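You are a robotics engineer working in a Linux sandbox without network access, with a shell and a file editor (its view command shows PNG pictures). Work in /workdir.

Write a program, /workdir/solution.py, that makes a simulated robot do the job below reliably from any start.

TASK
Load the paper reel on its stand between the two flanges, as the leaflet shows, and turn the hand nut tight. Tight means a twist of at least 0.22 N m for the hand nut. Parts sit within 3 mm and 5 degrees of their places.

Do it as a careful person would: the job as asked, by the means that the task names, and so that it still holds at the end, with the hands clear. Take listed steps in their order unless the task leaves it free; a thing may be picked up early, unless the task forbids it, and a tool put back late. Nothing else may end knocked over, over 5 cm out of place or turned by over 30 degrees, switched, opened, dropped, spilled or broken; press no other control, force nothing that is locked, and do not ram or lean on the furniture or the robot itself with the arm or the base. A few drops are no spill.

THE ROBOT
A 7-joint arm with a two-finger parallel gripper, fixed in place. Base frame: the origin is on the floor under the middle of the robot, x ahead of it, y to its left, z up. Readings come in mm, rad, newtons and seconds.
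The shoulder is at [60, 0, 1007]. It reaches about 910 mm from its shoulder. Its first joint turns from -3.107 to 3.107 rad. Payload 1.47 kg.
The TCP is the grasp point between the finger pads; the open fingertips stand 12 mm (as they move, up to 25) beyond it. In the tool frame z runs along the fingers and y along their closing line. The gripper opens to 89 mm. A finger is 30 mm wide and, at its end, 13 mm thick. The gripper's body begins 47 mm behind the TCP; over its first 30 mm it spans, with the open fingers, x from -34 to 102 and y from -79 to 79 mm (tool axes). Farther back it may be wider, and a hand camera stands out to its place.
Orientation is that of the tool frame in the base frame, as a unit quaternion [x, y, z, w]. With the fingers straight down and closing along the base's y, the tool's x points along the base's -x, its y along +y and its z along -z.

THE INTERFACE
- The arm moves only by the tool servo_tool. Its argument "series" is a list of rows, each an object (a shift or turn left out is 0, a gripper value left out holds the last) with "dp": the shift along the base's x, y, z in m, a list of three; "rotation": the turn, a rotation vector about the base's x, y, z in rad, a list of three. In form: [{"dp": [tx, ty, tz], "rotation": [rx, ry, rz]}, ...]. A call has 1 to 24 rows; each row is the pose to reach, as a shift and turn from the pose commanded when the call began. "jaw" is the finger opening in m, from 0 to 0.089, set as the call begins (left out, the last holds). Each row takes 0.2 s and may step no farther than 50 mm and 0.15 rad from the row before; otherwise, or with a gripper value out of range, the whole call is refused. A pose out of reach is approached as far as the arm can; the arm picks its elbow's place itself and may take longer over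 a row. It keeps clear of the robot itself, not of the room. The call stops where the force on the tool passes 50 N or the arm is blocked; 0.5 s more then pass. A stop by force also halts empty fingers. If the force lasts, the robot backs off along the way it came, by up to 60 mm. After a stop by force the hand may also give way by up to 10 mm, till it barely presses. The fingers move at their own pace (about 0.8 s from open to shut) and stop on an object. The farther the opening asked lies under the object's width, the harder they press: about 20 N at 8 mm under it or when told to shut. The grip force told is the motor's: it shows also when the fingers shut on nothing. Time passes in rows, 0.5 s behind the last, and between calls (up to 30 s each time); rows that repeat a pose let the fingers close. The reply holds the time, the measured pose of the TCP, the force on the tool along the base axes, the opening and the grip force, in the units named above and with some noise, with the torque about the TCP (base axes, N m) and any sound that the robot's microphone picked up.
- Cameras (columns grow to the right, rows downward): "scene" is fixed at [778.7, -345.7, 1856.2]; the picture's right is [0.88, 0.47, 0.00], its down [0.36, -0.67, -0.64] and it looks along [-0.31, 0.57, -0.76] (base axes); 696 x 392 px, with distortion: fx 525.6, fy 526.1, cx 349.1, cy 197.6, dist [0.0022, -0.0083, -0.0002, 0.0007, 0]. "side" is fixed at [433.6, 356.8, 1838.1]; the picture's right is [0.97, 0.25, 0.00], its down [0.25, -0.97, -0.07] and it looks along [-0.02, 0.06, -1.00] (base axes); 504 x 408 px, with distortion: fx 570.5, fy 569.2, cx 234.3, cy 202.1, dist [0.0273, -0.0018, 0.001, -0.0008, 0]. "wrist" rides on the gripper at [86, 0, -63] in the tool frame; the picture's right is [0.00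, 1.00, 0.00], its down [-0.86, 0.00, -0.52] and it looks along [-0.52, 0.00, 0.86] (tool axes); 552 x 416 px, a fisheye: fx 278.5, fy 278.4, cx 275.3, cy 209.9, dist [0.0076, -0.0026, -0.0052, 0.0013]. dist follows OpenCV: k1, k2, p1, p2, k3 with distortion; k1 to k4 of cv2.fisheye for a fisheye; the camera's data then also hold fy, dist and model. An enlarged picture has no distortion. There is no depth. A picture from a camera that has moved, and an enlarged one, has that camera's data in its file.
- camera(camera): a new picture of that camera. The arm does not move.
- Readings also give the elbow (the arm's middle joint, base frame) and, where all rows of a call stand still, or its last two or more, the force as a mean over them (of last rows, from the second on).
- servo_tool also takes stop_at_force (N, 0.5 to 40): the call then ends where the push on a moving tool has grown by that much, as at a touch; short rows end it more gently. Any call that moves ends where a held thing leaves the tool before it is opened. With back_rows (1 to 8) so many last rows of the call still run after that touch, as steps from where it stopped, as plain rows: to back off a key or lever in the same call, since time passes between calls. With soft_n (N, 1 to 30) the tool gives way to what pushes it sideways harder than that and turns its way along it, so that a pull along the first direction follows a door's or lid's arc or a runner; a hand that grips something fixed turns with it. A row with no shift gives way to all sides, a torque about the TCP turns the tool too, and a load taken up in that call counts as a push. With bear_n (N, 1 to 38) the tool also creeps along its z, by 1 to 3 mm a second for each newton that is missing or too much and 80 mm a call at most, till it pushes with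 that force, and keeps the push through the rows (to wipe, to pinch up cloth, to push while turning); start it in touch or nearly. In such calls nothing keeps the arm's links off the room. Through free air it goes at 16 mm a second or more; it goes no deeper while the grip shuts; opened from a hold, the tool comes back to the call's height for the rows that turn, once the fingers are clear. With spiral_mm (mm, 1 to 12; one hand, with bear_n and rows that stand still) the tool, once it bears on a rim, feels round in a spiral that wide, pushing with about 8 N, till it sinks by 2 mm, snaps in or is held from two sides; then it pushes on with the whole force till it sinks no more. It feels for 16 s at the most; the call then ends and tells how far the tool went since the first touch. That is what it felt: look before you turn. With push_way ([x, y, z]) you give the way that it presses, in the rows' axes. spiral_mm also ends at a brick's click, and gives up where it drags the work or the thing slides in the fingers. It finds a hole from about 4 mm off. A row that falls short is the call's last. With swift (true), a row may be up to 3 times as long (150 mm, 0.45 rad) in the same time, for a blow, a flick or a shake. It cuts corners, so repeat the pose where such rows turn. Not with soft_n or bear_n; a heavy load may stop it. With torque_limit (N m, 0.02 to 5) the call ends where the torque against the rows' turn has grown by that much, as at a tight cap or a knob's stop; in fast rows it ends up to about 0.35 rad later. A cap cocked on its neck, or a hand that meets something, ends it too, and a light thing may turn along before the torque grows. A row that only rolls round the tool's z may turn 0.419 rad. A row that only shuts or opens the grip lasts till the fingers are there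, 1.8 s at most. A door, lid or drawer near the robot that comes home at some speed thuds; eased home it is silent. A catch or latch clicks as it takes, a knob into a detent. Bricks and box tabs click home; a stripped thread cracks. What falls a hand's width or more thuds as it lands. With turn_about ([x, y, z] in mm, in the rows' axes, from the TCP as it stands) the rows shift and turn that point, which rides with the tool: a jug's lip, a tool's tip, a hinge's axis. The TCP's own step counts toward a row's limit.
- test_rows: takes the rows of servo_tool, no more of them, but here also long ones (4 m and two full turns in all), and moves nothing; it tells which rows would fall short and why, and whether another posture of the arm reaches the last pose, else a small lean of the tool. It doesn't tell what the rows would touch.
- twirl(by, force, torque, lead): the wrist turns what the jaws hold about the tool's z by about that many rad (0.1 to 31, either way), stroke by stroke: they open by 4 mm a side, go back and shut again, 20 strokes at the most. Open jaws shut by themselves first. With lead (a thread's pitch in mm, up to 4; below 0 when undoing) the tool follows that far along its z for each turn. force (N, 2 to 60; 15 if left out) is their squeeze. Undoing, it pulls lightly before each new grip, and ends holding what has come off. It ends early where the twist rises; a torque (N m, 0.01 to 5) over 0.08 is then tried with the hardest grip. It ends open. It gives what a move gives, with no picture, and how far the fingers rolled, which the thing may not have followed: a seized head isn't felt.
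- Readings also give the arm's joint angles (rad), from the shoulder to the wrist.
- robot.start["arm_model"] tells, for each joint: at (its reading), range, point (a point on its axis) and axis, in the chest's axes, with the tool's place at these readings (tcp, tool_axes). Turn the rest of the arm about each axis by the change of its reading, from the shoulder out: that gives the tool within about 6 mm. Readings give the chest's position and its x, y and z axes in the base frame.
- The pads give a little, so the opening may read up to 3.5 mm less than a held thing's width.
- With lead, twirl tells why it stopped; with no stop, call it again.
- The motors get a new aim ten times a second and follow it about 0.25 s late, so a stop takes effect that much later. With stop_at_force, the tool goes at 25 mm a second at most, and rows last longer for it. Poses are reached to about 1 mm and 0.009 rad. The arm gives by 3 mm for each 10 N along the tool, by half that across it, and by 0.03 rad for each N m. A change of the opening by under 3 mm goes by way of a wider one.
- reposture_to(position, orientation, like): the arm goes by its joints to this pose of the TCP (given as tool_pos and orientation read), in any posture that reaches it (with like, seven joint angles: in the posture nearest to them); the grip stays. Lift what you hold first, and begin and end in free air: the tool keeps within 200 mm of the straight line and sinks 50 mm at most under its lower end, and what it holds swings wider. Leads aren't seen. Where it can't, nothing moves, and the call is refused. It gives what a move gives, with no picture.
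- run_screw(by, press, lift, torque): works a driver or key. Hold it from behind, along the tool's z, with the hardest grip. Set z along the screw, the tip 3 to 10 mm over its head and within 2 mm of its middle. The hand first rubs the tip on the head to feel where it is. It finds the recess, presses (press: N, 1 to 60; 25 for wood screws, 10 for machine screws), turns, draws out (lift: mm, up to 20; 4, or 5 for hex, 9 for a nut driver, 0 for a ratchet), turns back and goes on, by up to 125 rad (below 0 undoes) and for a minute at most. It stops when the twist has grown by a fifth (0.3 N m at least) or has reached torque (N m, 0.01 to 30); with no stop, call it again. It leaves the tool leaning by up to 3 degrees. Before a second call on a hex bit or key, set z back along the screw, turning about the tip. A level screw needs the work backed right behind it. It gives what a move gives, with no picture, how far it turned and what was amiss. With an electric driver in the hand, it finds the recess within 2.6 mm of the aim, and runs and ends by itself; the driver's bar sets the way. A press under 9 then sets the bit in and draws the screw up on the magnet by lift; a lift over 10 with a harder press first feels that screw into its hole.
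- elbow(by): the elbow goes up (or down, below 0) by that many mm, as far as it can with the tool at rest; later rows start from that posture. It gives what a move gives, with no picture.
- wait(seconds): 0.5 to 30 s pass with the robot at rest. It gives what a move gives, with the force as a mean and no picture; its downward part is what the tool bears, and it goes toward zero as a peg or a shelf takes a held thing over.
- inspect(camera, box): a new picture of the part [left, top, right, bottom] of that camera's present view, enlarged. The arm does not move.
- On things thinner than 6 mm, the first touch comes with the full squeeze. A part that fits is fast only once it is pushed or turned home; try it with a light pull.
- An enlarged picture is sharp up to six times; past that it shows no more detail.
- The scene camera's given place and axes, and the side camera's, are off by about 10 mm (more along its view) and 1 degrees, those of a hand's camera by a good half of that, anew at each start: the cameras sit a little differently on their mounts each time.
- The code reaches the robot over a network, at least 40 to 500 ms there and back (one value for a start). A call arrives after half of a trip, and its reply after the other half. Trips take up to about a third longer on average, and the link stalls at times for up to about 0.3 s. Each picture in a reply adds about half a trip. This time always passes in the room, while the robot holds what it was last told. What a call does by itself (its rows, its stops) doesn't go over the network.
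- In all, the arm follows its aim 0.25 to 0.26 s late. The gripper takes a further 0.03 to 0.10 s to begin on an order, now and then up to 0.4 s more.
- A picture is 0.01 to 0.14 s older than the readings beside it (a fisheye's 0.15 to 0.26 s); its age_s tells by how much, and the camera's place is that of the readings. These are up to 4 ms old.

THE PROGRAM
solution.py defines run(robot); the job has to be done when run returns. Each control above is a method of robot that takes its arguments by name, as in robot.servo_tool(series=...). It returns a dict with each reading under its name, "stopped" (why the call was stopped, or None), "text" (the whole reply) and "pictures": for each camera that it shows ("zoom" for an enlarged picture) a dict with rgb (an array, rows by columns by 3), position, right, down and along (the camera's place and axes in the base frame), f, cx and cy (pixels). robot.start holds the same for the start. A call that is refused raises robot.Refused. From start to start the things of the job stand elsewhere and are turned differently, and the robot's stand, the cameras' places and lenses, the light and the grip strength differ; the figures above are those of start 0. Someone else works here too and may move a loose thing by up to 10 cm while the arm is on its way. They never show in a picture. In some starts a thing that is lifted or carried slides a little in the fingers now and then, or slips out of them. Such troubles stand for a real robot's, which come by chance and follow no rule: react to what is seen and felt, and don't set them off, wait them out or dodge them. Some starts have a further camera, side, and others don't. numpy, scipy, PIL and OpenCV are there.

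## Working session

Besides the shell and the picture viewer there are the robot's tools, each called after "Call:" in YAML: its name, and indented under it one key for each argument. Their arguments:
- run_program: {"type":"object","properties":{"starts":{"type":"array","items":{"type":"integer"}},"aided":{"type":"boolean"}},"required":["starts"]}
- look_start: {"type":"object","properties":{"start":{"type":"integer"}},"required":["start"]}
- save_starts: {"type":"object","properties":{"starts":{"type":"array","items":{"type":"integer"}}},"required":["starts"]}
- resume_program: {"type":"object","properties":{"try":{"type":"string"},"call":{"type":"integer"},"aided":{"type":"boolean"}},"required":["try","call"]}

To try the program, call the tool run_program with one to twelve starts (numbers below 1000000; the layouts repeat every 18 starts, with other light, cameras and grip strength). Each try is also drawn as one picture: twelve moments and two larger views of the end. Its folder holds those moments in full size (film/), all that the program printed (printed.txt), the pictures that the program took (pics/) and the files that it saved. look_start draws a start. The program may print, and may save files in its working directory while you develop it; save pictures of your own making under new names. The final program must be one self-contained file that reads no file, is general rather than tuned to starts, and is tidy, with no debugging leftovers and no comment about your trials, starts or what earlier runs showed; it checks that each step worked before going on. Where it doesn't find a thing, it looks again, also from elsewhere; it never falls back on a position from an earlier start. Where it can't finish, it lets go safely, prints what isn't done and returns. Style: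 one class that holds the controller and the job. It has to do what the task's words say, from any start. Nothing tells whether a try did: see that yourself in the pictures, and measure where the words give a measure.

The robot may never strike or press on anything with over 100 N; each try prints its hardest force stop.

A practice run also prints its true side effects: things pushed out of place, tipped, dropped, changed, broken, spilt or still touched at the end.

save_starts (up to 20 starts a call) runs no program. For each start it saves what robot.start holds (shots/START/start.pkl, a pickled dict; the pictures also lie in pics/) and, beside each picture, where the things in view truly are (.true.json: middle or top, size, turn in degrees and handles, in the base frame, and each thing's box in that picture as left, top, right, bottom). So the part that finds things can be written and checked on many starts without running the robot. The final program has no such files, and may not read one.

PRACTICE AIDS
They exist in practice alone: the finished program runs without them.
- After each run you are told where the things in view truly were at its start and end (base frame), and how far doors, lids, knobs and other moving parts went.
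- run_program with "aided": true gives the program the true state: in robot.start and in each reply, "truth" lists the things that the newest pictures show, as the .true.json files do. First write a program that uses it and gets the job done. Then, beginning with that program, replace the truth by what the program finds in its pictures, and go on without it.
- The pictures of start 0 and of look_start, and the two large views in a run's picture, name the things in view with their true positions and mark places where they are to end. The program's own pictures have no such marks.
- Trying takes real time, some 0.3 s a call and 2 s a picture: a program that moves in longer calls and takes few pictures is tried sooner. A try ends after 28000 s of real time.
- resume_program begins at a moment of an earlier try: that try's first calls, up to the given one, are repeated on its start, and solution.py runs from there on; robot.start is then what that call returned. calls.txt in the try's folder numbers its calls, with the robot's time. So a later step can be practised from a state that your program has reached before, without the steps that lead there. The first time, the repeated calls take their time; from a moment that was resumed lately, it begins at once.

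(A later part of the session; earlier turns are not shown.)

```bash
cd /workdir; wc -l dev/sol.py; sed -n 1,380p dev/sol.py
```

```text
1089 dev/sol.py
"""Loads the paper reel on its stand between the two flanges and turns the hand nut tight.

The leaflet's order, from the bottom up: bush, flange (cone up), reel, flange (cone down),
brake collar, hand nut. Lengths are in mm, angles in rad, places in the base frame.
"""
from itertools import product
from types import SimpleNamespace as Record

import cv2
import numpy as np
from scipy.optimize import least_squares
from scipy.spatial.transform import Rotation

UP = np.array([0.0, 0.0, 1.0])
CAMERA = np.array([86.0, 0.0, -63.0])  # nominal place of the wrist camera in the tool frame
CELL = 3.0                             # size of a cell of the bench map
PLATE, SPINDLE = 12.0, 156.5           # top of the stand's plate and spindle over the bench
ZONE = 450.0                           # over the bench the arm keeps this near to the spindle
SNUG, TIGHT = 0.3, 0.38                # N m for the hand nut; the job asks for 0.22
TILTS = (0.35, 0.2, 0.5, 0.0, 0.62, 0.73)  # the hand's tilts for shifting a part on the bench
BACK, FORTH = -0.6, 0.85               # how far the hand can tilt close over the bench

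# Colours are (middle, spread) of log red/green, log blue/green and log brightness,
# each relative to the bench.
GREEN = ((0.0, 0.0, -0.1), (0.09, 0.09, 0.7))
BLUE = ((-0.03, 0.19, -0.17), (0.1, 0.1, 0.4))
TAN = ((0.39, -0.11, 0.1), (0.17, 0.13, 0.45))
BRONZE = ((0.4, -0.55, -0.25), (0.22, 0.3, 0.6))
GLINT = ((0.2, -0.25, 0.35), (0.2, 0.25, 0.4))
BRASS = ((0.37, -0.8, -0.55), (0.2, 0.35, 0.8))
WHITE = ((0.17, 0.17, 0.5), (0.13, 0.13, 0.35))
RED = ((1.0, 0.04, -0.35), (0.5, 0.25, 0.6))
BLACK = ((0.15, 0.12, -0.85), (0.16, 0.16, 0.55))
DARK = ((0.12, 0.1, -1.5), (0.18, 0.18, 0.6))

# colours: of the upper face, which is a ring with the radii 'face'; shades: of the other sides
# body: radius and thickness of the coloured disc; solids: cylinders as (radius, height)
# edges: circles as (radius, depth under the top), a hole's radius below 0
# seat: height of the foot over the bench when loaded; gap: how far above it the hand must stop
# width, level, side: what the pads hold, how high over the foot and how far from the axis
# tilts: the hand's tilts that can thread the part, the best one first
PARTS = (
    dict(name="bush", radius=19, height=14, colours=(BRONZE, GLINT), face=(11, 17), shades=(BRASS,),
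         body=(19, 14), solids=((19, 14),), edges=((18.5, 0), (-10, 0)),
         seat=12, gap=0, width=38, level=1.5, side=0, tilts=(0.73,)),
    dict(name="lower flange", radius=82, height=42, colours=(TAN,), face=(35, 78), shades=(),
         body=(82, 4), solids=((82, 20), (26, 42)), edges=((82, 22), (20.6, 0), (-10, 0)),
         seat=26, gap=0, width=50, level=20, side=0, tilts=(0.73,)),
    dict(name="reel", radius=64, height=60, colours=(WHITE,), face=(33, 60), shades=(),
         body=(64, 60), solids=((64, 60),), edges=((64, 0), (-28.9, 0)),
         seat=46, gap=16, width=43, level=33, side=42.5, tilts=(0.35, 0.5, 0.2, 0.0)),
    dict(name="upper flange", radius=82, height=42, colours=(TAN,), face=(35, 78), shades=(),
         body=(82, 4), solids=((82, 26), (20, 42)), edges=((82, 16), (20.1, 0), (-10, 0)),
         seat=84, gap=0, width=40, level=28.5, side=0, tilts=(0.5, 0.35, 0.62, 0.2, 0.73, 0.0)),
    dict(name="brake collar", radius=21, height=16, colours=(RED,), face=(11, 19), shades=(),
         body=(21, 16), solids=((21, 16),), edges=((20.5, 0), (-10, 0)),
         seat=126, gap=0, width=42, level=1.5, side=0, tilts=(0.0, 0.2, 0.35, 0.5, 0.62, 0.73)),
    dict(name="hand nut", radius=23, height=24, colours=(BLACK,), face=(7, 17), shades=(DARK, BRASS),
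         body=(21.5, 16), solids=((23, 24),), edges=((15.5, 0), (-6.6, 0)),
         seat=142, gap=9.5, width=44, level=2.5, side=0, tilts=(0.35, 0.2, 0.5, 0.62, 0.73, 0.0)),
)
STAND = Record(colours=(BLUE,), face=(15, 70), radius=85)
TIP = Record(edges=((5.0, 0),), radius=5)
RIM = Record(edges=((82.0, 0),), radius=82)


class ReelLoader:
    """The controller and the job. A step that fails raises RuntimeError and is tried anew."""

    def __init__(self, robot):
        self.robot = robot
        self.reading = robot.start
        self.shoulder = np.array(robot.start["chest position"]) + robot.start["arm_model"]["point"][0]
        self.bench = 740.0
        self.spindle = None
        self.parts = [Record(**part, top=None, axis=UP, astray=False, loaded=False) for part in PARTS]
        self.bush, self.lower, self.reel, self.upper, self.collar, self.nut = self.parts
        self.held = None
        self.lens = robot.start["pictures"]["wrist"]
        self.lens_turn = self.turn.inv() * self.picture_turn(self.lens)
        self.mount = np.r_[self.lens_turn.inv().apply(CAMERA), 0, 0, 0]
        self.set_map(self.shoulder, 950)

    # ------------------------------------------------------------------ moving

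    @property
    def place(self):
        return np.array(self.reading["tool_pos"], float)

    @property
    def turn(self):
        return Rotation.from_quat(self.reading["orientation"])

    @property
    def opening(self):
        return self.reading["gripper_width"]

    @staticmethod
    def unit(vectors):
        return vectors / np.linalg.norm(vectors, axis=-1, keepdims=True)

    @staticmethod
    def tipped(axis):
        """The least turn that takes the vertical to an axis."""
        return Rotation.from_quat([-axis[1], axis[0], 0, np.linalg.norm(axis) + axis[2]])

    def heading(self, point):
        return np.arctan2(*(point - self.shoulder)[1::-1])

    def attitude(self, point, twist=0.0, tilt=0.0):
        """Fingers down with the camera on the far side, then tilted outward and twisted."""
        return Rotation.from_euler("ZY", [self.heading(point) + np.pi + twist, np.pi + tilt])

    def twist(self, point, turn):
        closing = turn.apply([0, 1, 0])
        return (np.arctan2(closing[1], closing[0]) - self.heading(point) + 1.5 * np.pi) % (2 * np.pi) - np.pi

    def servo(self, rows, **options):
        self.reading = self.robot.servo_tool(series=rows, **options)
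        stopped = self.reading["stopped"]
        if self.held and (self.opening < self.held.part.width - 11 or "left the tool" in (stopped or "")):
            part, self.held = self.held.part, None
            part.astray = True
            raise RuntimeError(f"the {part.name} slipped out of the fingers")
        return stopped

    def move(self, place, turn=None, pace=30.0):
        """Goes through free air in a straight line, starting and ending gently."""
        shift = place - self.place
        spin = np.zeros(3) if turn is None else (turn * self.turn.inv()).as_rotvec()
        count = int(max(np.linalg.norm(shift), 335 * np.linalg.norm(spin)) / pace) + 1
        if count > 23:
            self.move(self.place + shift / 2, Rotation.from_rotvec(spin / 2) * self.turn, pace)
            return self.move(place, turn, pace)
        shares = [*(1 - np.cos(np.linspace(0, np.pi, count + 1)[1:])) / 2, 1]
        stopped = self.servo([dict(dp=list(shift * s / 1000), rotation=list(spin * s)) for s in shares])
        if stopped or np.linalg.norm(place - self.place) > 8:
            raise RuntimeError(f"the arm did not get there ({stopped or 'out of reach'})")

    def settle(self, place, turn=None, pace=30.0):
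        """Moves, then trims what is left."""
        self.move(place, turn, pace)
        if np.linalg.norm(place - self.place) > 1.3:
            self.move(place)

    def feel(self, place, force, pace=5.0):
        """Goes slowly toward a place; tells whether it touched something on the way."""
        shift = place - self.place
        count = min(24, int(np.linalg.norm(shift) / pace) + 1)
        rows = [dict(dp=list(shift * row / count / 1000)) for row in range(1, count + 1)]
        return bool(self.servo(rows, stop_at_force=force))

    def lower_to(self, height, force=6):
        """Goes down until something stops it. The hand gives way at each touch, which frees what binds."""
        for _ in range(15):
            before = self.place[2]
            touched = self.feel(np.r_[self.place[:2], height], force)
            if not touched or before - self.place[2] < 1.5 or self.place[2] - height < 4:
                break

    def jaw(self, opening, shift=(0, 0, 0), rows=4):
        self.servo([dict(dp=list(np.array(shift) / 1000))] * rows, jaw=min(opening, 89) / 1000)

    def travel(self, place, turn):
        """Goes up, across above the spindle's tip, and down."""
        pace = 20.0 if self.held else 30.0
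        under = self.place[2] - self.held_top()[2] + self.held.part.height if self.held else 30
        level = self.bench + SPINDLE + 22 + max(under, 26)
        if self.place[2] < level - 3:
            self.move(np.r_[self.place[:2], level], pace=pace)
            if self.held and self.held.sound:
                self.check_hold()
        over = np.r_[place[:2], max(place[2], level)]
        twist = self.twist(place, turn) - self.twist(self.place, self.turn)
        if abs(twist) > 2:
            middle = (self.place + over) / 2
            swing = twist / 2 + self.heading(middle) - self.heading(self.place)
            self.move(middle, Rotation.from_rotvec(swing * UP) * self.turn, pace)
        self.move(over, turn, pace)
        if place[2] < level:
            self.move(place, pace=pace)

    def aim(self, target, distance, twist=0.0, tilt=0.54):
        """Puts the wrist camera at a distance from a target, looking at it."""
        turn = self.attitude(target, twist, tilt)
        self.travel(target - distance * (turn * self.lens_turn).apply(UP) - turn.apply(CAMERA), turn)

    def untwist(self):
        """Brings elbow and wrist back to their plain posture if they have swung far from it."""
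        joints = self.reading["joint angles"]
        if max(abs(joints[2]), abs(joints[4])) > 1 or joints[5] < 0.2:
            plain = [self.heading(self.place), -0.4, 0, 2.2, 0, 0.8, 0]
            print("   untwist", joints)  # DEBUG
            self.reading = self.robot.reposture_to(position=self.reading["tool_pos"],
                                                   orientation=self.reading["orientation"], like=plain)
            print("   untwisted", self.reading["joint angles"], self.reading["stopped"])  # DEBUG

    def beside(self, point, outward, left):
        heading = self.heading(point)
        return point + Rotation.from_rotvec(heading * UP).apply([outward, left, 0])

    # ------------------------------------------------------------------ pictures

    @staticmethod
    def picture_turn(picture):
        return Rotation.from_matrix(np.column_stack([picture["right"], picture["down"], picture["along"]]))

    def view(self, picture, tcp=None):
        """A picture with its geometry; the wrist camera's place follows from the TCP's."""
        view = Record(rgb=picture["rgb"], fisheye=picture.get("model") == "fisheye",
                      dist=picture.get("dist"), middle=np.array([picture["cx"], picture["cy"]]),
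                      focal=np.array([picture["f"], picture.get("fy", picture["f"])]),
                      base=np.array(picture["position"] if tcp is None else tcp), on_hand=tcp is not None,
                      bench=np.zeros(3, np.float32),
                      told_turn=self.picture_turn(picture))
        return self.mounted(view, np.zeros(6) if tcp is None else self.mount)

    @staticmethod
    def mounted(view, mount):
        """Corrects a view for how the camera really sits on its mount."""
        view.place = view.base + view.told_turn.apply(mount[:3])
        view.axes = (view.told_turn * Rotation.from_rotvec(mount[3:])).as_matrix()
        return view

    def look(self, camera="wrist"):
        picture = self.robot.camera(camera=camera)["pictures"][camera]
        return self.view(picture, self.place if camera == "wrist" else None)

    def zoom(self, point, radius):
        """An enlarged wrist picture of what lies within a radius of a point."""
        whole = self.view(self.lens, self.place)
        whole.told_turn = self.turn * self.lens_turn
        pixels = self.project(self.mounted(whole, self.mount), self.rings(Record(edges=((radius, 0),)), point))
        size = np.array(whole.rgb.shape[1::-1])
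        first = np.clip(pixels.min(0), 0, size - 40)
        box = np.r_[first, np.clip(pixels.max(0), first + 40, size)]
        reply = self.robot.inspect(camera="wrist", box=[int(edge) for edge in box])
        return self.view(reply["pictures"]["zoom"], self.place)

    @staticmethod
    def project(view, points):
        ray = (points - view.place) @ view.axes
        side, depth = ray[..., :2], ray[..., 2:]
        if view.fisheye:
            off = np.linalg.norm(side, axis=-1, keepdims=True) + 1e-9
            angle = np.minimum(np.arctan2(off, depth), 1.4)
            flat = side / off * angle * np.polyval([*view.dist[::-1], 1], angle ** 2)
        else:
            flat = side / np.maximum(depth, 1.0)
        return view.middle + view.focal * flat

    @staticmethod
    def sample(image, pixels):
        pixels = pixels.astype(np.float32)
        return cv2.remap(image, pixels[..., 0], pixels[..., 1], cv2.INTER_LINEAR,
                         borderMode=cv2.BORDER_REPLICATE)

    # ------------------------------------------------------------------ finding things by colour

    def set_map(self, middle, half):
        steps = np.arange(-half, half, CELL)
        self.grid = middle[:2] + np.dstack(np.meshgrid(steps, steps))
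        away = np.linalg.norm(self.grid - self.shoulder[:2], axis=-1)
        self.workspace = (away > 250) & (away < 1000)

    def on_map(self, layer, points):
        cells = np.clip(np.rint((points[..., :2] - self.grid[0, 0]) / CELL).astype(int), 0, len(layer) - 1)
        return layer[cells[..., 1], cells[..., 0]]

    def tints(self, view):
        """A picture's colours as logarithms. Where the open fingers hide things, they match nothing."""
        red, green, blue = cv2.split(np.log(cv2.GaussianBlur(view.rgb, (0, 0), 0.6).astype(np.float32) + 8))
        tints = np.dstack([red - green, blue - green, (red + green + blue) / 3])
        for side in (-1, 1):
            finger = np.array([(x, side * y, z) for x in (-17, 17) for y, z in ((41, 15), (60, 15), (34, -47), (80, -47))])
            corners = self.project(view, view.base + (view.told_turn * self.lens_turn.inv()).apply(finger))
            if view.on_hand:
                cv2.fillConvexPoly(tints, cv2.convexHull(np.int32(corners)), (99, 99, 99))
        return tints

    def chart(self, view, height):
        """A picture laid out on a level plane, in colours relative to the bench's."""
        pixels = self.project(view, np.dstack([self.grid, np.full(self.workspace.shape, height)]))
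        seen = ((pixels > 0) & (pixels < np.array(view.rgb.shape[1::-1]) - 1)).all(-1) & self.workspace
        tints = self.sample(self.tints(view), pixels)
        red, blue, bright = cv2.split(tints)
        bench = seen & (np.abs(red + blue + 0.38) < 0.22) & (np.abs(red - blue) < 0.4) & (bright > 3.9)
        if bench.sum() < 500:
            return np.full_like(tints, 9)
        for _ in range(3):
            view.bench = np.median(tints[bench], 0) if bench.any() else view.bench
            bench = seen & (np.abs(tints - view.bench) < [0.05, 0.05, 0.5]).all(-1)
        return np.where(seen[..., None], tints - view.bench, np.float32(9))

    @staticmethod
    def likeness(tints, *colours):
        return np.max([np.exp(-0.25 * (((tints - middle) / spread) ** 2).sum(-1) ** 2)
                       for middle, spread in np.float32(colours)], 0)

    @staticmethod
    def band(layer, inner, outer):
        """The mean of a layer over a ring round each cell."""
        half = int(outer / CELL) + 1
        away = CELL * np.hypot(*np.mgrid[-half:half + 1, -half:half + 1])
        kernel = ((away >= inner) & (away <= outer)).astype(np.float32)
        return cv2.filter2D(layer, -1, kernel / kernel.sum(), borderType=cv2.BORDER_CONSTANT)

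    def spot(self, view, thing, height):
        """Places where a ring of the thing's size and colour lies on the bench, the best first."""
        tints = self.chart(view, height)
        like = self.likeness(tints, *thing.colours)
        score = self.band(like, *thing.face) - 1.5 * self.band(like, thing.radius + 6, thing.radius + 15)
        ground = self.likeness(tints, GREEN, BLUE)
        score *= np.minimum(1, 3 * self.band(ground, thing.radius + 5, thing.radius + 20))
        places = []
        while len(places) < 3 and score.max() > 0.38:
            place = self.grid[np.unravel_index(score.argmax(), score.shape)]
            places.append(np.r_[place, height])
            score[np.linalg.norm(self.grid - place, axis=-1) < 1.5 * thing.radius] = 0
        return places

    # ------------------------------------------------------------------ measuring things by their edges

    def rings(self, thing, top, axis=UP):
        angle = np.linspace(0, 2 * np.pi, 72, endpoint=False)
        points = [np.column_stack([abs(radius) * np.cos(angle), radius * np.sin(angle), np.full(72, -depth)])
                  for radius, depth in thing.edges]
        return top + self.tipped(axis).apply(np.vstack(points))

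    def outline(self, view, thing, top, axis):
        """The thing's edges in a picture, and the directions that lead off its upper faces."""
        pixels = self.project(view, self.rings(thing, top, axis)).reshape(len(thing.edges), -1, 2)
        along = (np.roll(pixels, -1, 1) - np.roll(pixels, 1, 1)).reshape(-1, 2)
        return pixels.reshape(-1, 2), self.unit(along[:, ::-1] * [-1, 1])

    def search(self, view, logs, thing, guess, reach, rise, axis):
        """The place near a guess where most of the thing's edges lie along edges of the picture."""
        scale = view.focal[0] / np.linalg.norm(guess - view.place)
        step = max(reach / 18, 1.5 / scale)
        blur = max(1.0, 0.55 * step * scale)
        down, right = np.gradient(cv2.GaussianBlur(logs, (0, 0), blur), axis=(0, 1))
        grain = np.dstack([(right ** 2 - down ** 2).sum(-1), 2 * (right * down).sum(-1)])
        grain /= np.linalg.norm(grain, axis=-1, keepdims=True) + (0.05 / blur) ** 2
        steps = np.arange(-reach, reach + step / 2, step)
        shifts = np.stack(np.meshgrid(steps, steps, 0.0), -1).reshape(-1, 3)
        sight = (view.place - guess) / (view.place - guess)[2]
        finds = []
        for lift in np.linspace(-rise, rise, 1 + 2 * int(np.ceil(rise / 3))):
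            middle = guess + lift * sight
            across = self.outline(view, thing, middle, axis)[1]
            wanted = np.column_stack([across[:, 0] ** 2 - across[:, 1] ** 2, 2 * across.prod(1)])
            pixels = self.project(view, self.rings(thing, middle, axis) + shifts[:, None])
            score = (self.sample(grain, pixels) * wanted).sum(-1).mean(-1)
            finds.append((score.max(), middle + shifts[score.argmax()]))
        return max(finds, key=lambda find: find[0])[1], blur

    def fit(self, view, thing, guess, reach, rise=0.0, axis=None):
        """Fits the thing's circular edges within reach (sideways) and rise (in height) of a guess.

        Gives the middle of its top, its axis, and the share of its edges that were found there.
        The axis stays upright unless a guess is given for it.
        """
        logs = np.log(view.rgb.astype(np.float32) + 12)
        slant = np.zeros(2) if axis is None else axis[:2] / axis[2]
        top, blur = self.search(view, logs, thing, guess, reach, rise, [*slant, 1])
        logs = cv2.GaussianBlur(logs, (0, 0), 0.9)
        pose, expected = np.r_[top, slant], np.r_[guess, slant]
        stiffness = np.r_[0, 0, 0.05 if rise else 100, [1e4 if axis is None else 1] * 2]
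        for window in (2 * blur + 3, blur + 3, 3, 2):
            pixels, across = self.outline(view, thing, pose[:3], [*pose[3:], 1])
            offsets = np.arange(-window - 0.75, window + 0.8, 0.25)
            profile = self.sample(logs, pixels[:, None] + offsets[:, None] * across[:, None])
            slope = np.linalg.norm(profile[:, 6:] - profile[:, :-6], axis=-1)
            inner = slope[:, 1:-1]
            peaks = (inner >= slope[:, :-2]) & (inner > slope[:, 2:])
            peaks &= inner > np.maximum(0.05, 0.35 * slope.max(1, keepdims=True))
            found, edges = peaks.any(1), pixels + offsets[4:-4][peaks.argmax(1), None] * across

            def gaps(trial):
                return ((self.project(view, self.rings(thing, trial[:3], [*trial[3:], 1])) - edges) * across).sum(1)
```

```bash
cd /workdir; sed -n 380,760p dev/sol.py
```

```text
                return ((self.project(view, self.rings(thing, trial[:3], [*trial[3:], 1])) - edges) * across).sum(1)

            def misfit(trial):
                gap = gaps(trial) * found * 4 / window
                return np.r_[np.sign(gap) * np.sqrt(np.log1p(gap ** 2)), (trial - expected) * stiffness]

            pose = least_squares(misfit, pose, x_scale=[1, 1, 1, 0.02, 0.02], max_nfev=12).x
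        return Record(top=pose[:3], axis=self.unit(np.r_[pose[3:], 1]), share=np.mean(found & (np.abs(gaps(pose)) < 1)))

    def measure(self, thing, guess, reach, rise=0.0, axis=None, share=0.55):
        """Fits the thing in a new enlarged picture; None if it is not there."""
        found = self.fit(self.zoom(guess, thing.radius + reach + 4), thing, guess, reach, rise, axis)
        print("   measure", getattr(thing, "name", ""), (found.top - guess).round(2), found.axis[:2].round(3), round(found.share, 2))  # DEBUG
        return found if found.share >= share else None

    # ------------------------------------------------------------------ getting to know the bench

    def overhead(self, middle):
        """Yields wrist pictures from above a place, then from other places round it."""
        for outward, left in ((0, 0), (-60, -140), (-60, 140), (110, -100), (110, 100)):
            self.aim(self.beside(np.r_[middle[:2], self.bench], outward, left), 440)
            self.untwist()
            yield self.look()

    def glances(self):
        """Yields the room camera's picture, then wrist pictures from all round the robot's front."""
        yield self.look("scene")
        ahead = self.heading(self.place)
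        for swing in (0, 0.6, 1.2, 0.6, 0, -0.6, -1.2):
            bearing = np.array([np.cos(ahead + swing), np.sin(ahead + swing), 0])
            self.aim(np.r_[self.shoulder[:2], self.bench] + 520 * bearing, 500)
            yield self.look()

    def find_stand(self):
        """Finds the stand roughly: it is near the flanges, which show best from afar."""
        for view in self.glances():
            flanges = self.spot(view, self.lower, self.bench + 23)[:2]
            if not flanges:
                continue
            middle = np.mean(flanges, 0)
            for close in self.overhead(middle):
                for plate in self.spot(close, STAND, self.bench + PLATE):
                    if np.linalg.norm(plate - middle) < 350:
                        return plate
        raise RuntimeError("the stand was not found")

    def find_rims(self, plate):
        for view in self.overhead(plate):
            rims = [self.measure(RIM, place, 22, 15) for place in self.spot(view, self.lower, self.bench + 23)]
            rims = [rim.top for rim in rims if rim]
            if len(rims) == 2:
                return rims
        raise RuntimeError("the two flanges were not found")

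    def calibrate(self, plate):
        """Works out how the wrist camera sits from views of both flanges; returns the wide views."""
        rims, sights, views = self.find_rims(plate), [], []
        for which, twist, tilt, distance, left in (
                (0, 0.9, 0.15, 310, 0), (0, -0.9, 0.8, 300, 0), (0, 0, 0.4, 370, 110),
                (1, 0.9, 0.8, 300, 0), (1, -0.9, 0.15, 310, 0), (1, 0, 0.4, 370, -110)):
            self.aim(self.beside(rims[which], 0, left), distance, twist, tilt)
            views.append(self.look())
            view = self.zoom(rims[which], 108)
            rim = self.fit(view, RIM, rims[which], 22, 15)
            if rim.share < 0.6:
                raise RuntimeError("a flange is no longer where it was seen")
            sights.append((which, view, (rim.top - view.place) @ view.axes))

        def misfit(trial):
            return np.ravel([self.mounted(view, trial[:6]).place + view.axes @ ray - trial[6:].reshape(2, 3)[which]
                             for which, view, ray in sights])

        best = least_squares(misfit, np.r_[self.mount, rims[0], rims[1]], loss="soft_l1", f_scale=0.3,
                             x_scale=np.repeat([1, 0.01, 1, 1], 3))
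        low, high = sorted(best.x[6:].reshape(2, 3), key=lambda rim: rim[2])
        print("calib", len(sights), best.x[:3].round(2), np.degrees(best.x[3:6]).round(2), low.round(1), high.round(1), best.fun.std().round(2), np.abs(best.fun).max().round(2))  # DEBUG
        if np.abs(best.fun).max() > 1.5:
            raise RuntimeError("the views of the flanges do not agree")
        if abs(high[2] - low[2] - 6) > 2.5:
            raise RuntimeError("the flanges do not lie one cone up, one cone down")
        self.mount = best.x[:6]
        self.bench = (low[2] + high[2]) / 2 - 23
        return [self.mounted(view, self.mount) for view in views]

    def find_spindle(self, plate):
        """Measures the spindle's tip from straight above."""
        tip = np.r_[plate[:2], self.bench + SPINDLE]
        for reach in (24, 8, 8, 8):
            self.aim(tip, 150)
            found = self.measure(TIP, tip, reach, share=0.75)
            if found and np.linalg.norm(found.top - tip) < 3:
                return found.top
            tip = found.top if found else tip
        raise RuntimeError("the spindle's tip was not found")

    def map_bench(self, views):
        """Maps the free bench. Unknown things count as rising from their foot as the leaflet does."""
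        green = np.any([self.likeness(self.chart(view, self.bench), GREEN) > 0.5 for view in views], 0)
        offset = self.grid - self.spindle[:2]
        away = np.linalg.norm(offset, axis=-1)
        blue = self.likeness(self.chart(views[-1], self.bench + PLATE), BLUE) * ((away > 64) & (away < 86))
        corner = np.angle((blue * np.exp(4j * np.arctan2(offset[..., 1], offset[..., 0]))).sum()) / 4
        sides = [Rotation.from_rotvec((corner + angle) * UP).as_matrix()[:2, :2] for angle in (np.pi / 4, -np.pi / 4)]
        self.plate_axes = min(sides, key=lambda axes: green[(np.abs(np.abs(offset @ axes) - [72, 0]) < 8).all(-1)].mean())
        free = green | (away < 100)
        for part in self.parts:
            free |= np.linalg.norm(self.grid - part.top[:2], axis=-1) < part.radius + 6 + 0.3 * part.height
        behind = np.any([self.on_map(green, self.shoulder[:2] + share * (self.grid - self.shoulder[:2]))
                         for share in np.arange(0.5, 1, 0.03)], 0)
        inside = CELL * cv2.distanceTransform((~free).astype(np.uint8), cv2.DIST_L2, 5)
        self.clutter = np.where(behind & (inside > 5), np.minimum(1.7 * inside, 275), 0)
        self.clutter[behind & (away > ZONE)] = 600
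        free |= cv2.morphologyEx(free.astype(np.uint8), cv2.MORPH_CLOSE, np.ones((3, 3))) > 0
        self.room = CELL * cv2.distanceTransform(free.astype(np.uint8), cv2.DIST_L2, 5)
        cv2.imwrite("map.png", np.dstack([np.clip(self.clutter, 0, 255), np.clip(self.room * 4, 0, 255), green * 120]).astype(np.uint8)[::-1])  # DEBUG
        print("plate", np.degrees(np.arctan2(*self.plate_axes[::-1, 0])).round(1), self.spindle.round(1), round(self.bench, 1))  # DEBUG

    def survey(self):
        """Finds the parts that are not loaded yet; returns the views that it took."""
        missing, views = [part for part in self.parts if not part.loaded], []
        for view in self.overhead(self.spindle):
            views.append(view)
            missing = [part for part in missing if not self.find(view, part)]
            if not missing:
                return views
        for part in missing:
            part.astray = part.top is not None
        raise RuntimeError("not found flat on the bench: " + ", ".join(part.name for part in missing))

    def find(self, view, part):
        """Looks for a part in a wide view. A place that is new is checked in an enlarged picture."""
        top = self.bench + part.height
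        places = self.spot(view, part, top - part.edges[0][1])
        if part.top is not None and any(np.linalg.norm((place - part.top)[:2]) < 9 for place in places):
            return True
        for place in places:
            guess = np.r_[place[:2], top]
            if np.linalg.norm((guess - self.spindle)[:2]) < 40:
                continue
            found = self.measure(part, guess, 12, share=0.4 if part is self.nut else 0.55)
            if found and (part.radius < 80 or self.is_right_way_up(part, found.top)):
                part.top = found.top
                return True
        return False

    def is_right_way_up(self, flange, top):
        """The two flanges differ in how high their discs lie."""
        disc = top - flange.edges[0][1] * UP
        rim = self.measure(RIM, disc, 8, 9, share=0.5)
        return rim is not None and abs(rim.top[2] - disc[2]) < 3

    def explore(self):
        """Turns the wrist to the middle of its range, then gets to know camera, stand and parts."""
        self.move(self.place, Rotation.from_rotvec(self.reading["joint angles"][6] * UP) * self.turn)
        self.jaw(89, rows=1)
        self.set_map(self.shoulder, 950)
        plate = self.find_stand()
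        self.set_map(plate, 540)
        views = self.calibrate(plate)
        self.aim(plate, 330)
        plate = (self.spot(self.look(), STAND, self.bench + PLATE) or [plate])[0]
        self.spindle = self.find_spindle(plate)
        self.map_bench(views + self.survey()[::-1])

    # ------------------------------------------------------------------ finding a part that has fallen

    def evidence(self, tints, part):
        """Near 1 where a colour is the part's, near -1 where it is that of something under it, else 0."""
        under = (GREEN, BLUE) if part.radius > 80 else (GREEN, BLUE, TAN)
        return self.likeness(tints, *part.colours, *part.shades) - self.likeness(tints, *under)

    def sweep(self, views, part):
        """The place, at any height, where the views agree on a patch of the part's colour and size."""
        allowed = (self.room > 0) & (self.clutter < 600)
        for other in self.parts:
            if other is not part and (not other.loaded or other.colours == part.colours):
                allowed &= np.linalg.norm(self.grid - other.top[:2], axis=-1) > 28
        finds = []
        for height in self.bench + np.arange(10, 180, 14):
            layer = np.mean([self.evidence(self.chart(view, height), part) for view in views], 0)
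            around = self.band(np.maximum(layer, 0), part.radius + 6, part.radius + 15)
            score = allowed * (self.band(layer, 0, 0.85 * part.radius) - 2 * around)
            finds.append((score.max(), np.r_[self.grid[np.unravel_index(score.argmax(), score.shape)], height]))
        print("   sweep", [round(float(f[0]), 2) for f in finds])  # DEBUG
        return max(finds, key=lambda find: find[0])[1]

    def cover(self, layers, middles, axes, radius, thickness):
        """For many poses of a cylinder, the area of a layer inside its outline, as a mean over views."""
        angle, areas = np.linspace(0, 2 * np.pi, 49)[:, None, None], []
        for view, layer in layers:
            sight = view.place - middles
            facing = axes * np.sign((axes * sight).sum(1, keepdims=True))
            side = self.unit(np.cross(facing, sight))
            spokes = np.cos(angle) * side + np.sin(angle) * np.cross(side, facing)
            pixels = self.project(view, middles + radius * spokes - thickness / 2 * np.tanh(8 * np.sin(angle)) * facing)
            strips = self.sample(np.cumsum(layer, 1), (pixels[1:] + pixels[:-1]) / 2) * np.diff(pixels[..., 1], axis=0)
            areas.append(strips.sum(0) * (sight ** 2).sum(1).mean() / view.focal[0] ** 2)
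        return np.mean(areas, 0)

    def match(self, sights, part, guess):
        """The middle and axis, near a guess, with which the part's outline best covers its colour.

        Flat poses are the likeliest. Only the nut's brass boss tells one end from the other.
        """
        body = [(view, self.evidence(tints, part)) for view, tints in sights]
        brass = [(view, self.likeness(tints, BRASS)) for view, tints in sights]
        dice = np.random.default_rng(0)
        middles, axes = np.tile(guess, (50, 1)), dice.normal(size=(50, 3))
        for spread in 0.75 ** np.arange(14):
            middles = np.repeat(middles, 24, 0) + spread * dice.normal(size=(1200, 3)) * [6, 6, 10]
            axes = self.unit(np.repeat(axes, 24, 0) + 0.5 * spread * dice.normal(size=(1200, 3)))
            axes[::6] *= -1
            axes[1::24] = UP
            score = self.cover(body, middles, axes, *part.body) / part.radius ** 2 + 0.05 * axes[:, 2]
            if part is self.nut:
                score += self.cover(brass, middles - 12 * axes, axes, 12, 8) / 250 + 0.25 * (axes[:, 2] == 1)
            best = np.argsort(-score)[:50]
            middles, axes = middles[best], axes[best]
        print("   match", middles[0].round(1), axes[0].round(2), round(score.max(), 2), "")  # DEBUG
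        if score.max() < 0.7:
            raise RuntimeError(f"the {part.name} was not found")
        return middles[0], axes[0]

    def locate(self, part):
        """The middle of a part's coloured body and its axis, however and wherever it lies."""
        guess, sights = self.sweep(list(self.overhead(self.spindle)), part), []
        for whole in self.overhead(self.spindle):
            self.chart(whole, self.bench)
            view = self.zoom(guess, 1.3 * part.radius + 22)
            sights.append((view, self.tints(view) - whole.bench))
        return self.match(sights, part, guess)

    # ------------------------------------------------------------------ planning a grip

    @staticmethod
    def fingertip(opening):
        """How far the fingertips stand beyond the TCP."""
        return np.sqrt(55 ** 2 - (opening / 2 - 9) ** 2) - 30

    def hand(self, opening):
        """Points on the hand's surface, in the tool frame."""
        half, tip = opening / 2, self.fingertip(opening)
        boxes = (((-15, 15), (half - 3, half + 14), (tip - 45, tip + 2)),   # finger
                 ((-15, 15), (half - 8, half + 32), (-47, tip - 45)),       # its links
                 ((-15, 15), (0, 79), (-77, -47)),                          # knuckle
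                 ((-24, 24), (0, 47), (-60, -47)),                          # palm
                 ((-36, 36), (0, 59), (-140, -60)),                         # body
                 ((-59, -35), (0, 25), (-120, -81)),                        # cable box
                 ((72, 107), (0, 25), (-120, -67)),                         # camera
                 ((34, 72), (0, 12), (-135, -105)),                         # its bracket
                 ((-52, 52), (0, 59), (-290, -140)))                        # wrist
        points = []
        for box in boxes:
            steps = [np.linspace(low, high, int(np.clip((high - low) / 6, 3, 9))) for low, high in box]
            lattice = np.stack(np.meshgrid(*steps), -1).reshape(-1, 3)
            points.append(lattice[(lattice[..., None] == np.array(box)).any((1, 2))])
        points = np.vstack(points)
        return np.vstack([points, points * [1, -1, 1]])

    def wrist(self, place, turn):
        """Where the wrist joint is, about, with the tool in a pose."""
        axis = turn.apply(UP)
        back = np.r_[(self.shoulder - place)[:2], 0]
        back -= axis * (back @ axis)
        return place - 247 * axis + 76 * back / np.linalg.norm(back)

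    def forearm(self, wrist):
        """The forearm's direction with the elbow up. The arm swings widely if the tool lines up with it."""
        reach = wrist - self.shoulder
        span = np.linalg.norm(reach)
        dip = np.arccos((351 ** 2 + span ** 2 - 298 ** 2) / (2 * 351 * span)) - 0.22 - np.arcsin(reach[2] / span)
        return Rotation.from_euler("ZY", [self.heading(wrist), dip]).apply([1, 0, 0])

    def is_on_spindle(self, top):
        return np.linalg.norm((top - self.spindle)[:2]) < 6

    def cylinders(self, moved, top, loaded):
        """What the hand must miss with a part at a place, as rows of x, y, radius and top.

        The first 'loaded' parts count as on the spindle. A part's tilts keep the hand off its own axis.
        """
        rows = [(*self.spindle[:2], 8, self.spindle[2])]
        rows += [(*(self.spindle[:2] + side * self.plate_axes[:, 0]), 16, self.bench + 16) for side in (-72, 72)]
        for index, part in enumerate(self.parts):
            if part is not moved:
                middle, foot = (self.spindle, part.seat) if index < loaded else (part.top, 0)
                rows += [(*middle[:2], radius, self.bench + foot + height) for radius, height in part.solids]
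        rows = np.array(rows)
        return rows[(rows[:, 2] > 30) | (rows[:, :2] != self.spindle[:2]).any(1) | (not self.is_on_spindle(top))]

    def clearance(self, points, cylinders):
        """How far some points keep from the cylinders, the stand's plate and the clutter."""
        over = points[:, 2] - self.bench
        aside = np.linalg.norm(points[:, None, :2] - cylinders[:, :2], axis=-1) - cylinders[:, 2]
        plate = np.abs((points[:, :2] - self.spindle[:2]) @ self.plate_axes).max(1) - 61
        clutter = self.on_map(self.clutter, points)
        return min(np.maximum(aside, points[:, 2:] - cylinders[:, 3]).min(),
                   np.maximum(plate, over - PLATE).min(),
                   np.where(clutter > 0, (over - clutter) / 2, 99).min())

    def pose_cost(self, place, turn, hand, cylinders):
        """Grows as a pose comes near things or the limits of the arm; infinite if it cannot be taken."""
        wrist = self.wrist(place, turn)
        high = wrist + (self.spindle[2] + 90 - place[2]) * UP
        spans = np.linalg.norm(np.array([wrist, high]) - self.shoulder, axis=1)
        if spans.max() > 636 or spans.min() < 170:
            return np.inf
        joint = wrist + 70 * self.rings(Record(edges=((1, 0.3), (0.6, 0.85), (0.2, 1))), np.zeros(3))[::3]
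        clearance = self.clearance(np.vstack([place + turn.apply(hand), joint]), cylinders)
        if clearance < 3:
            return np.inf
        bend = min(np.arccos(self.forearm(point) @ turn.apply(UP)) for point in (wrist, high))
        return (max(0, 14 - clearance) / 6 + max(0, spans.max() - 610) / 30 + max(0, 260 - spans.min()) / 60
                + 4 * max(0, 0.55 - bend))

    def grip_place(self, part, top, grip):
        """The TCP's place for a grip. A tilted hand holds with the lowest corner of its pads."""
        closing, corner = grip.turn.apply([0, 1, 0]), -15 if grip.tilt >= 0 else 15
        point = top + (grip.level - part.height) * part.axis + grip.side * closing
        point += corner * (1 - abs(grip.tilt) / 0.8) * np.cross(part.axis, closing)
        return point - grip.turn.apply([corner, 0, self.fingertip(part.width)])

    def best_grip(self, part, top, grips, loaded):
        """The best of some ways to hold a part whose top is at a place; None if none is possible."""
        hand, cylinders = self.hand(part.width + 14), self.cylinders(part, top, loaded)
        best, least = None, np.inf
        for grip in sorted(grips, key=lambda grip: grip.cost):
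            if grip.cost >= least:
                break
            grip.turn = self.tipped(part.axis) * self.attitude(top, grip.twist, grip.tilt)
            cost = grip.cost + self.pose_cost(self.grip_place(part, top, grip), grip.turn, hand, cylinders)
            if cost < least:
                best, least = grip, cost
        return best

    def plan_grip(self, part, top, tilts, loaded, shunned=()):
        grips = [Record(tilt=tilt, twist=twist, side=side, level=part.level, cost=0.4 * rank + 0.3 * twist ** 2)
                 for rank, tilt in enumerate(tilts) for twist in np.arange(-1.8, 1.9, 0.2)
                 for side in {part.side, -part.side}
                 if all(abs(twist - other) > 0.3 for other in shunned)]
        return self.best_grip(part, top, grips, loaded)

    def plan_release(self, top, twists):
        """The best pose in which the held part stands with its top at a place; None if there is none."""
        part, upright = self.held.part, self.upright()
        hand, cylinders = self.hand(part.width + 12), self.cylinders(part, top, self.count_loaded())
        present, poses = self.twist(self.place, upright), []
        for twist in twists:
            swing = twist + self.heading(top) - self.heading(self.place) - present
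            turn = Rotation.from_rotvec(swing * UP) * upright
            place = top - turn.apply(self.held.offset)
            cost = 0.3 * twist ** 2 + 0.3 * abs(twist - present) + self.pose_cost(place, turn, hand, cylinders)
            poses.append((cost, place, turn))
        cost, place, turn = min(poses, key=lambda pose: pose[0])
        return (place, turn) if np.isfinite(cost) else None

    def count_loaded(self):
        return sum(part.loaded for part in self.parts)

    def free_places(self, part):
        """Places on the open bench where a part is clear of the stand, the nearest first."""
        places = self.grid[::9, ::9].reshape(-1, 2)
        good = self.on_map(self.room, places) > 70
        good &= np.linalg.norm(places - self.spindle[:2], axis=1) > 82 + max(part.radius + 15, 70)
        for other in self.parts:
            if other is not part and not other.loaded:
                good &= np.linalg.norm(places - other.top[:2], axis=1) > part.radius + other.radius + 30
        places = places[good]
        far = np.maximum(np.linalg.norm(places - self.shoulder[:2], axis=1) - 480, 0)
        order = np.argsort(np.linalg.norm(places - part.top[:2], axis=1) + 2 * far * part.astray)
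        return [np.r_[place, self.bench + part.height] for place in places[order[:120]]]

    def is_handy(self, part, top):
        """Whether a part at a place is out of the flange's way and can be gripped when its turn comes."""
        if part is self.reel and np.linalg.norm((top - self.spindle)[:2]) < 82 + part.radius + 6:
            return False
        return self.plan_grip(part, top, part.tilts, self.parts.index(part)) is not None

    # ------------------------------------------------------------------ handling the parts

    def held_top(self):
```

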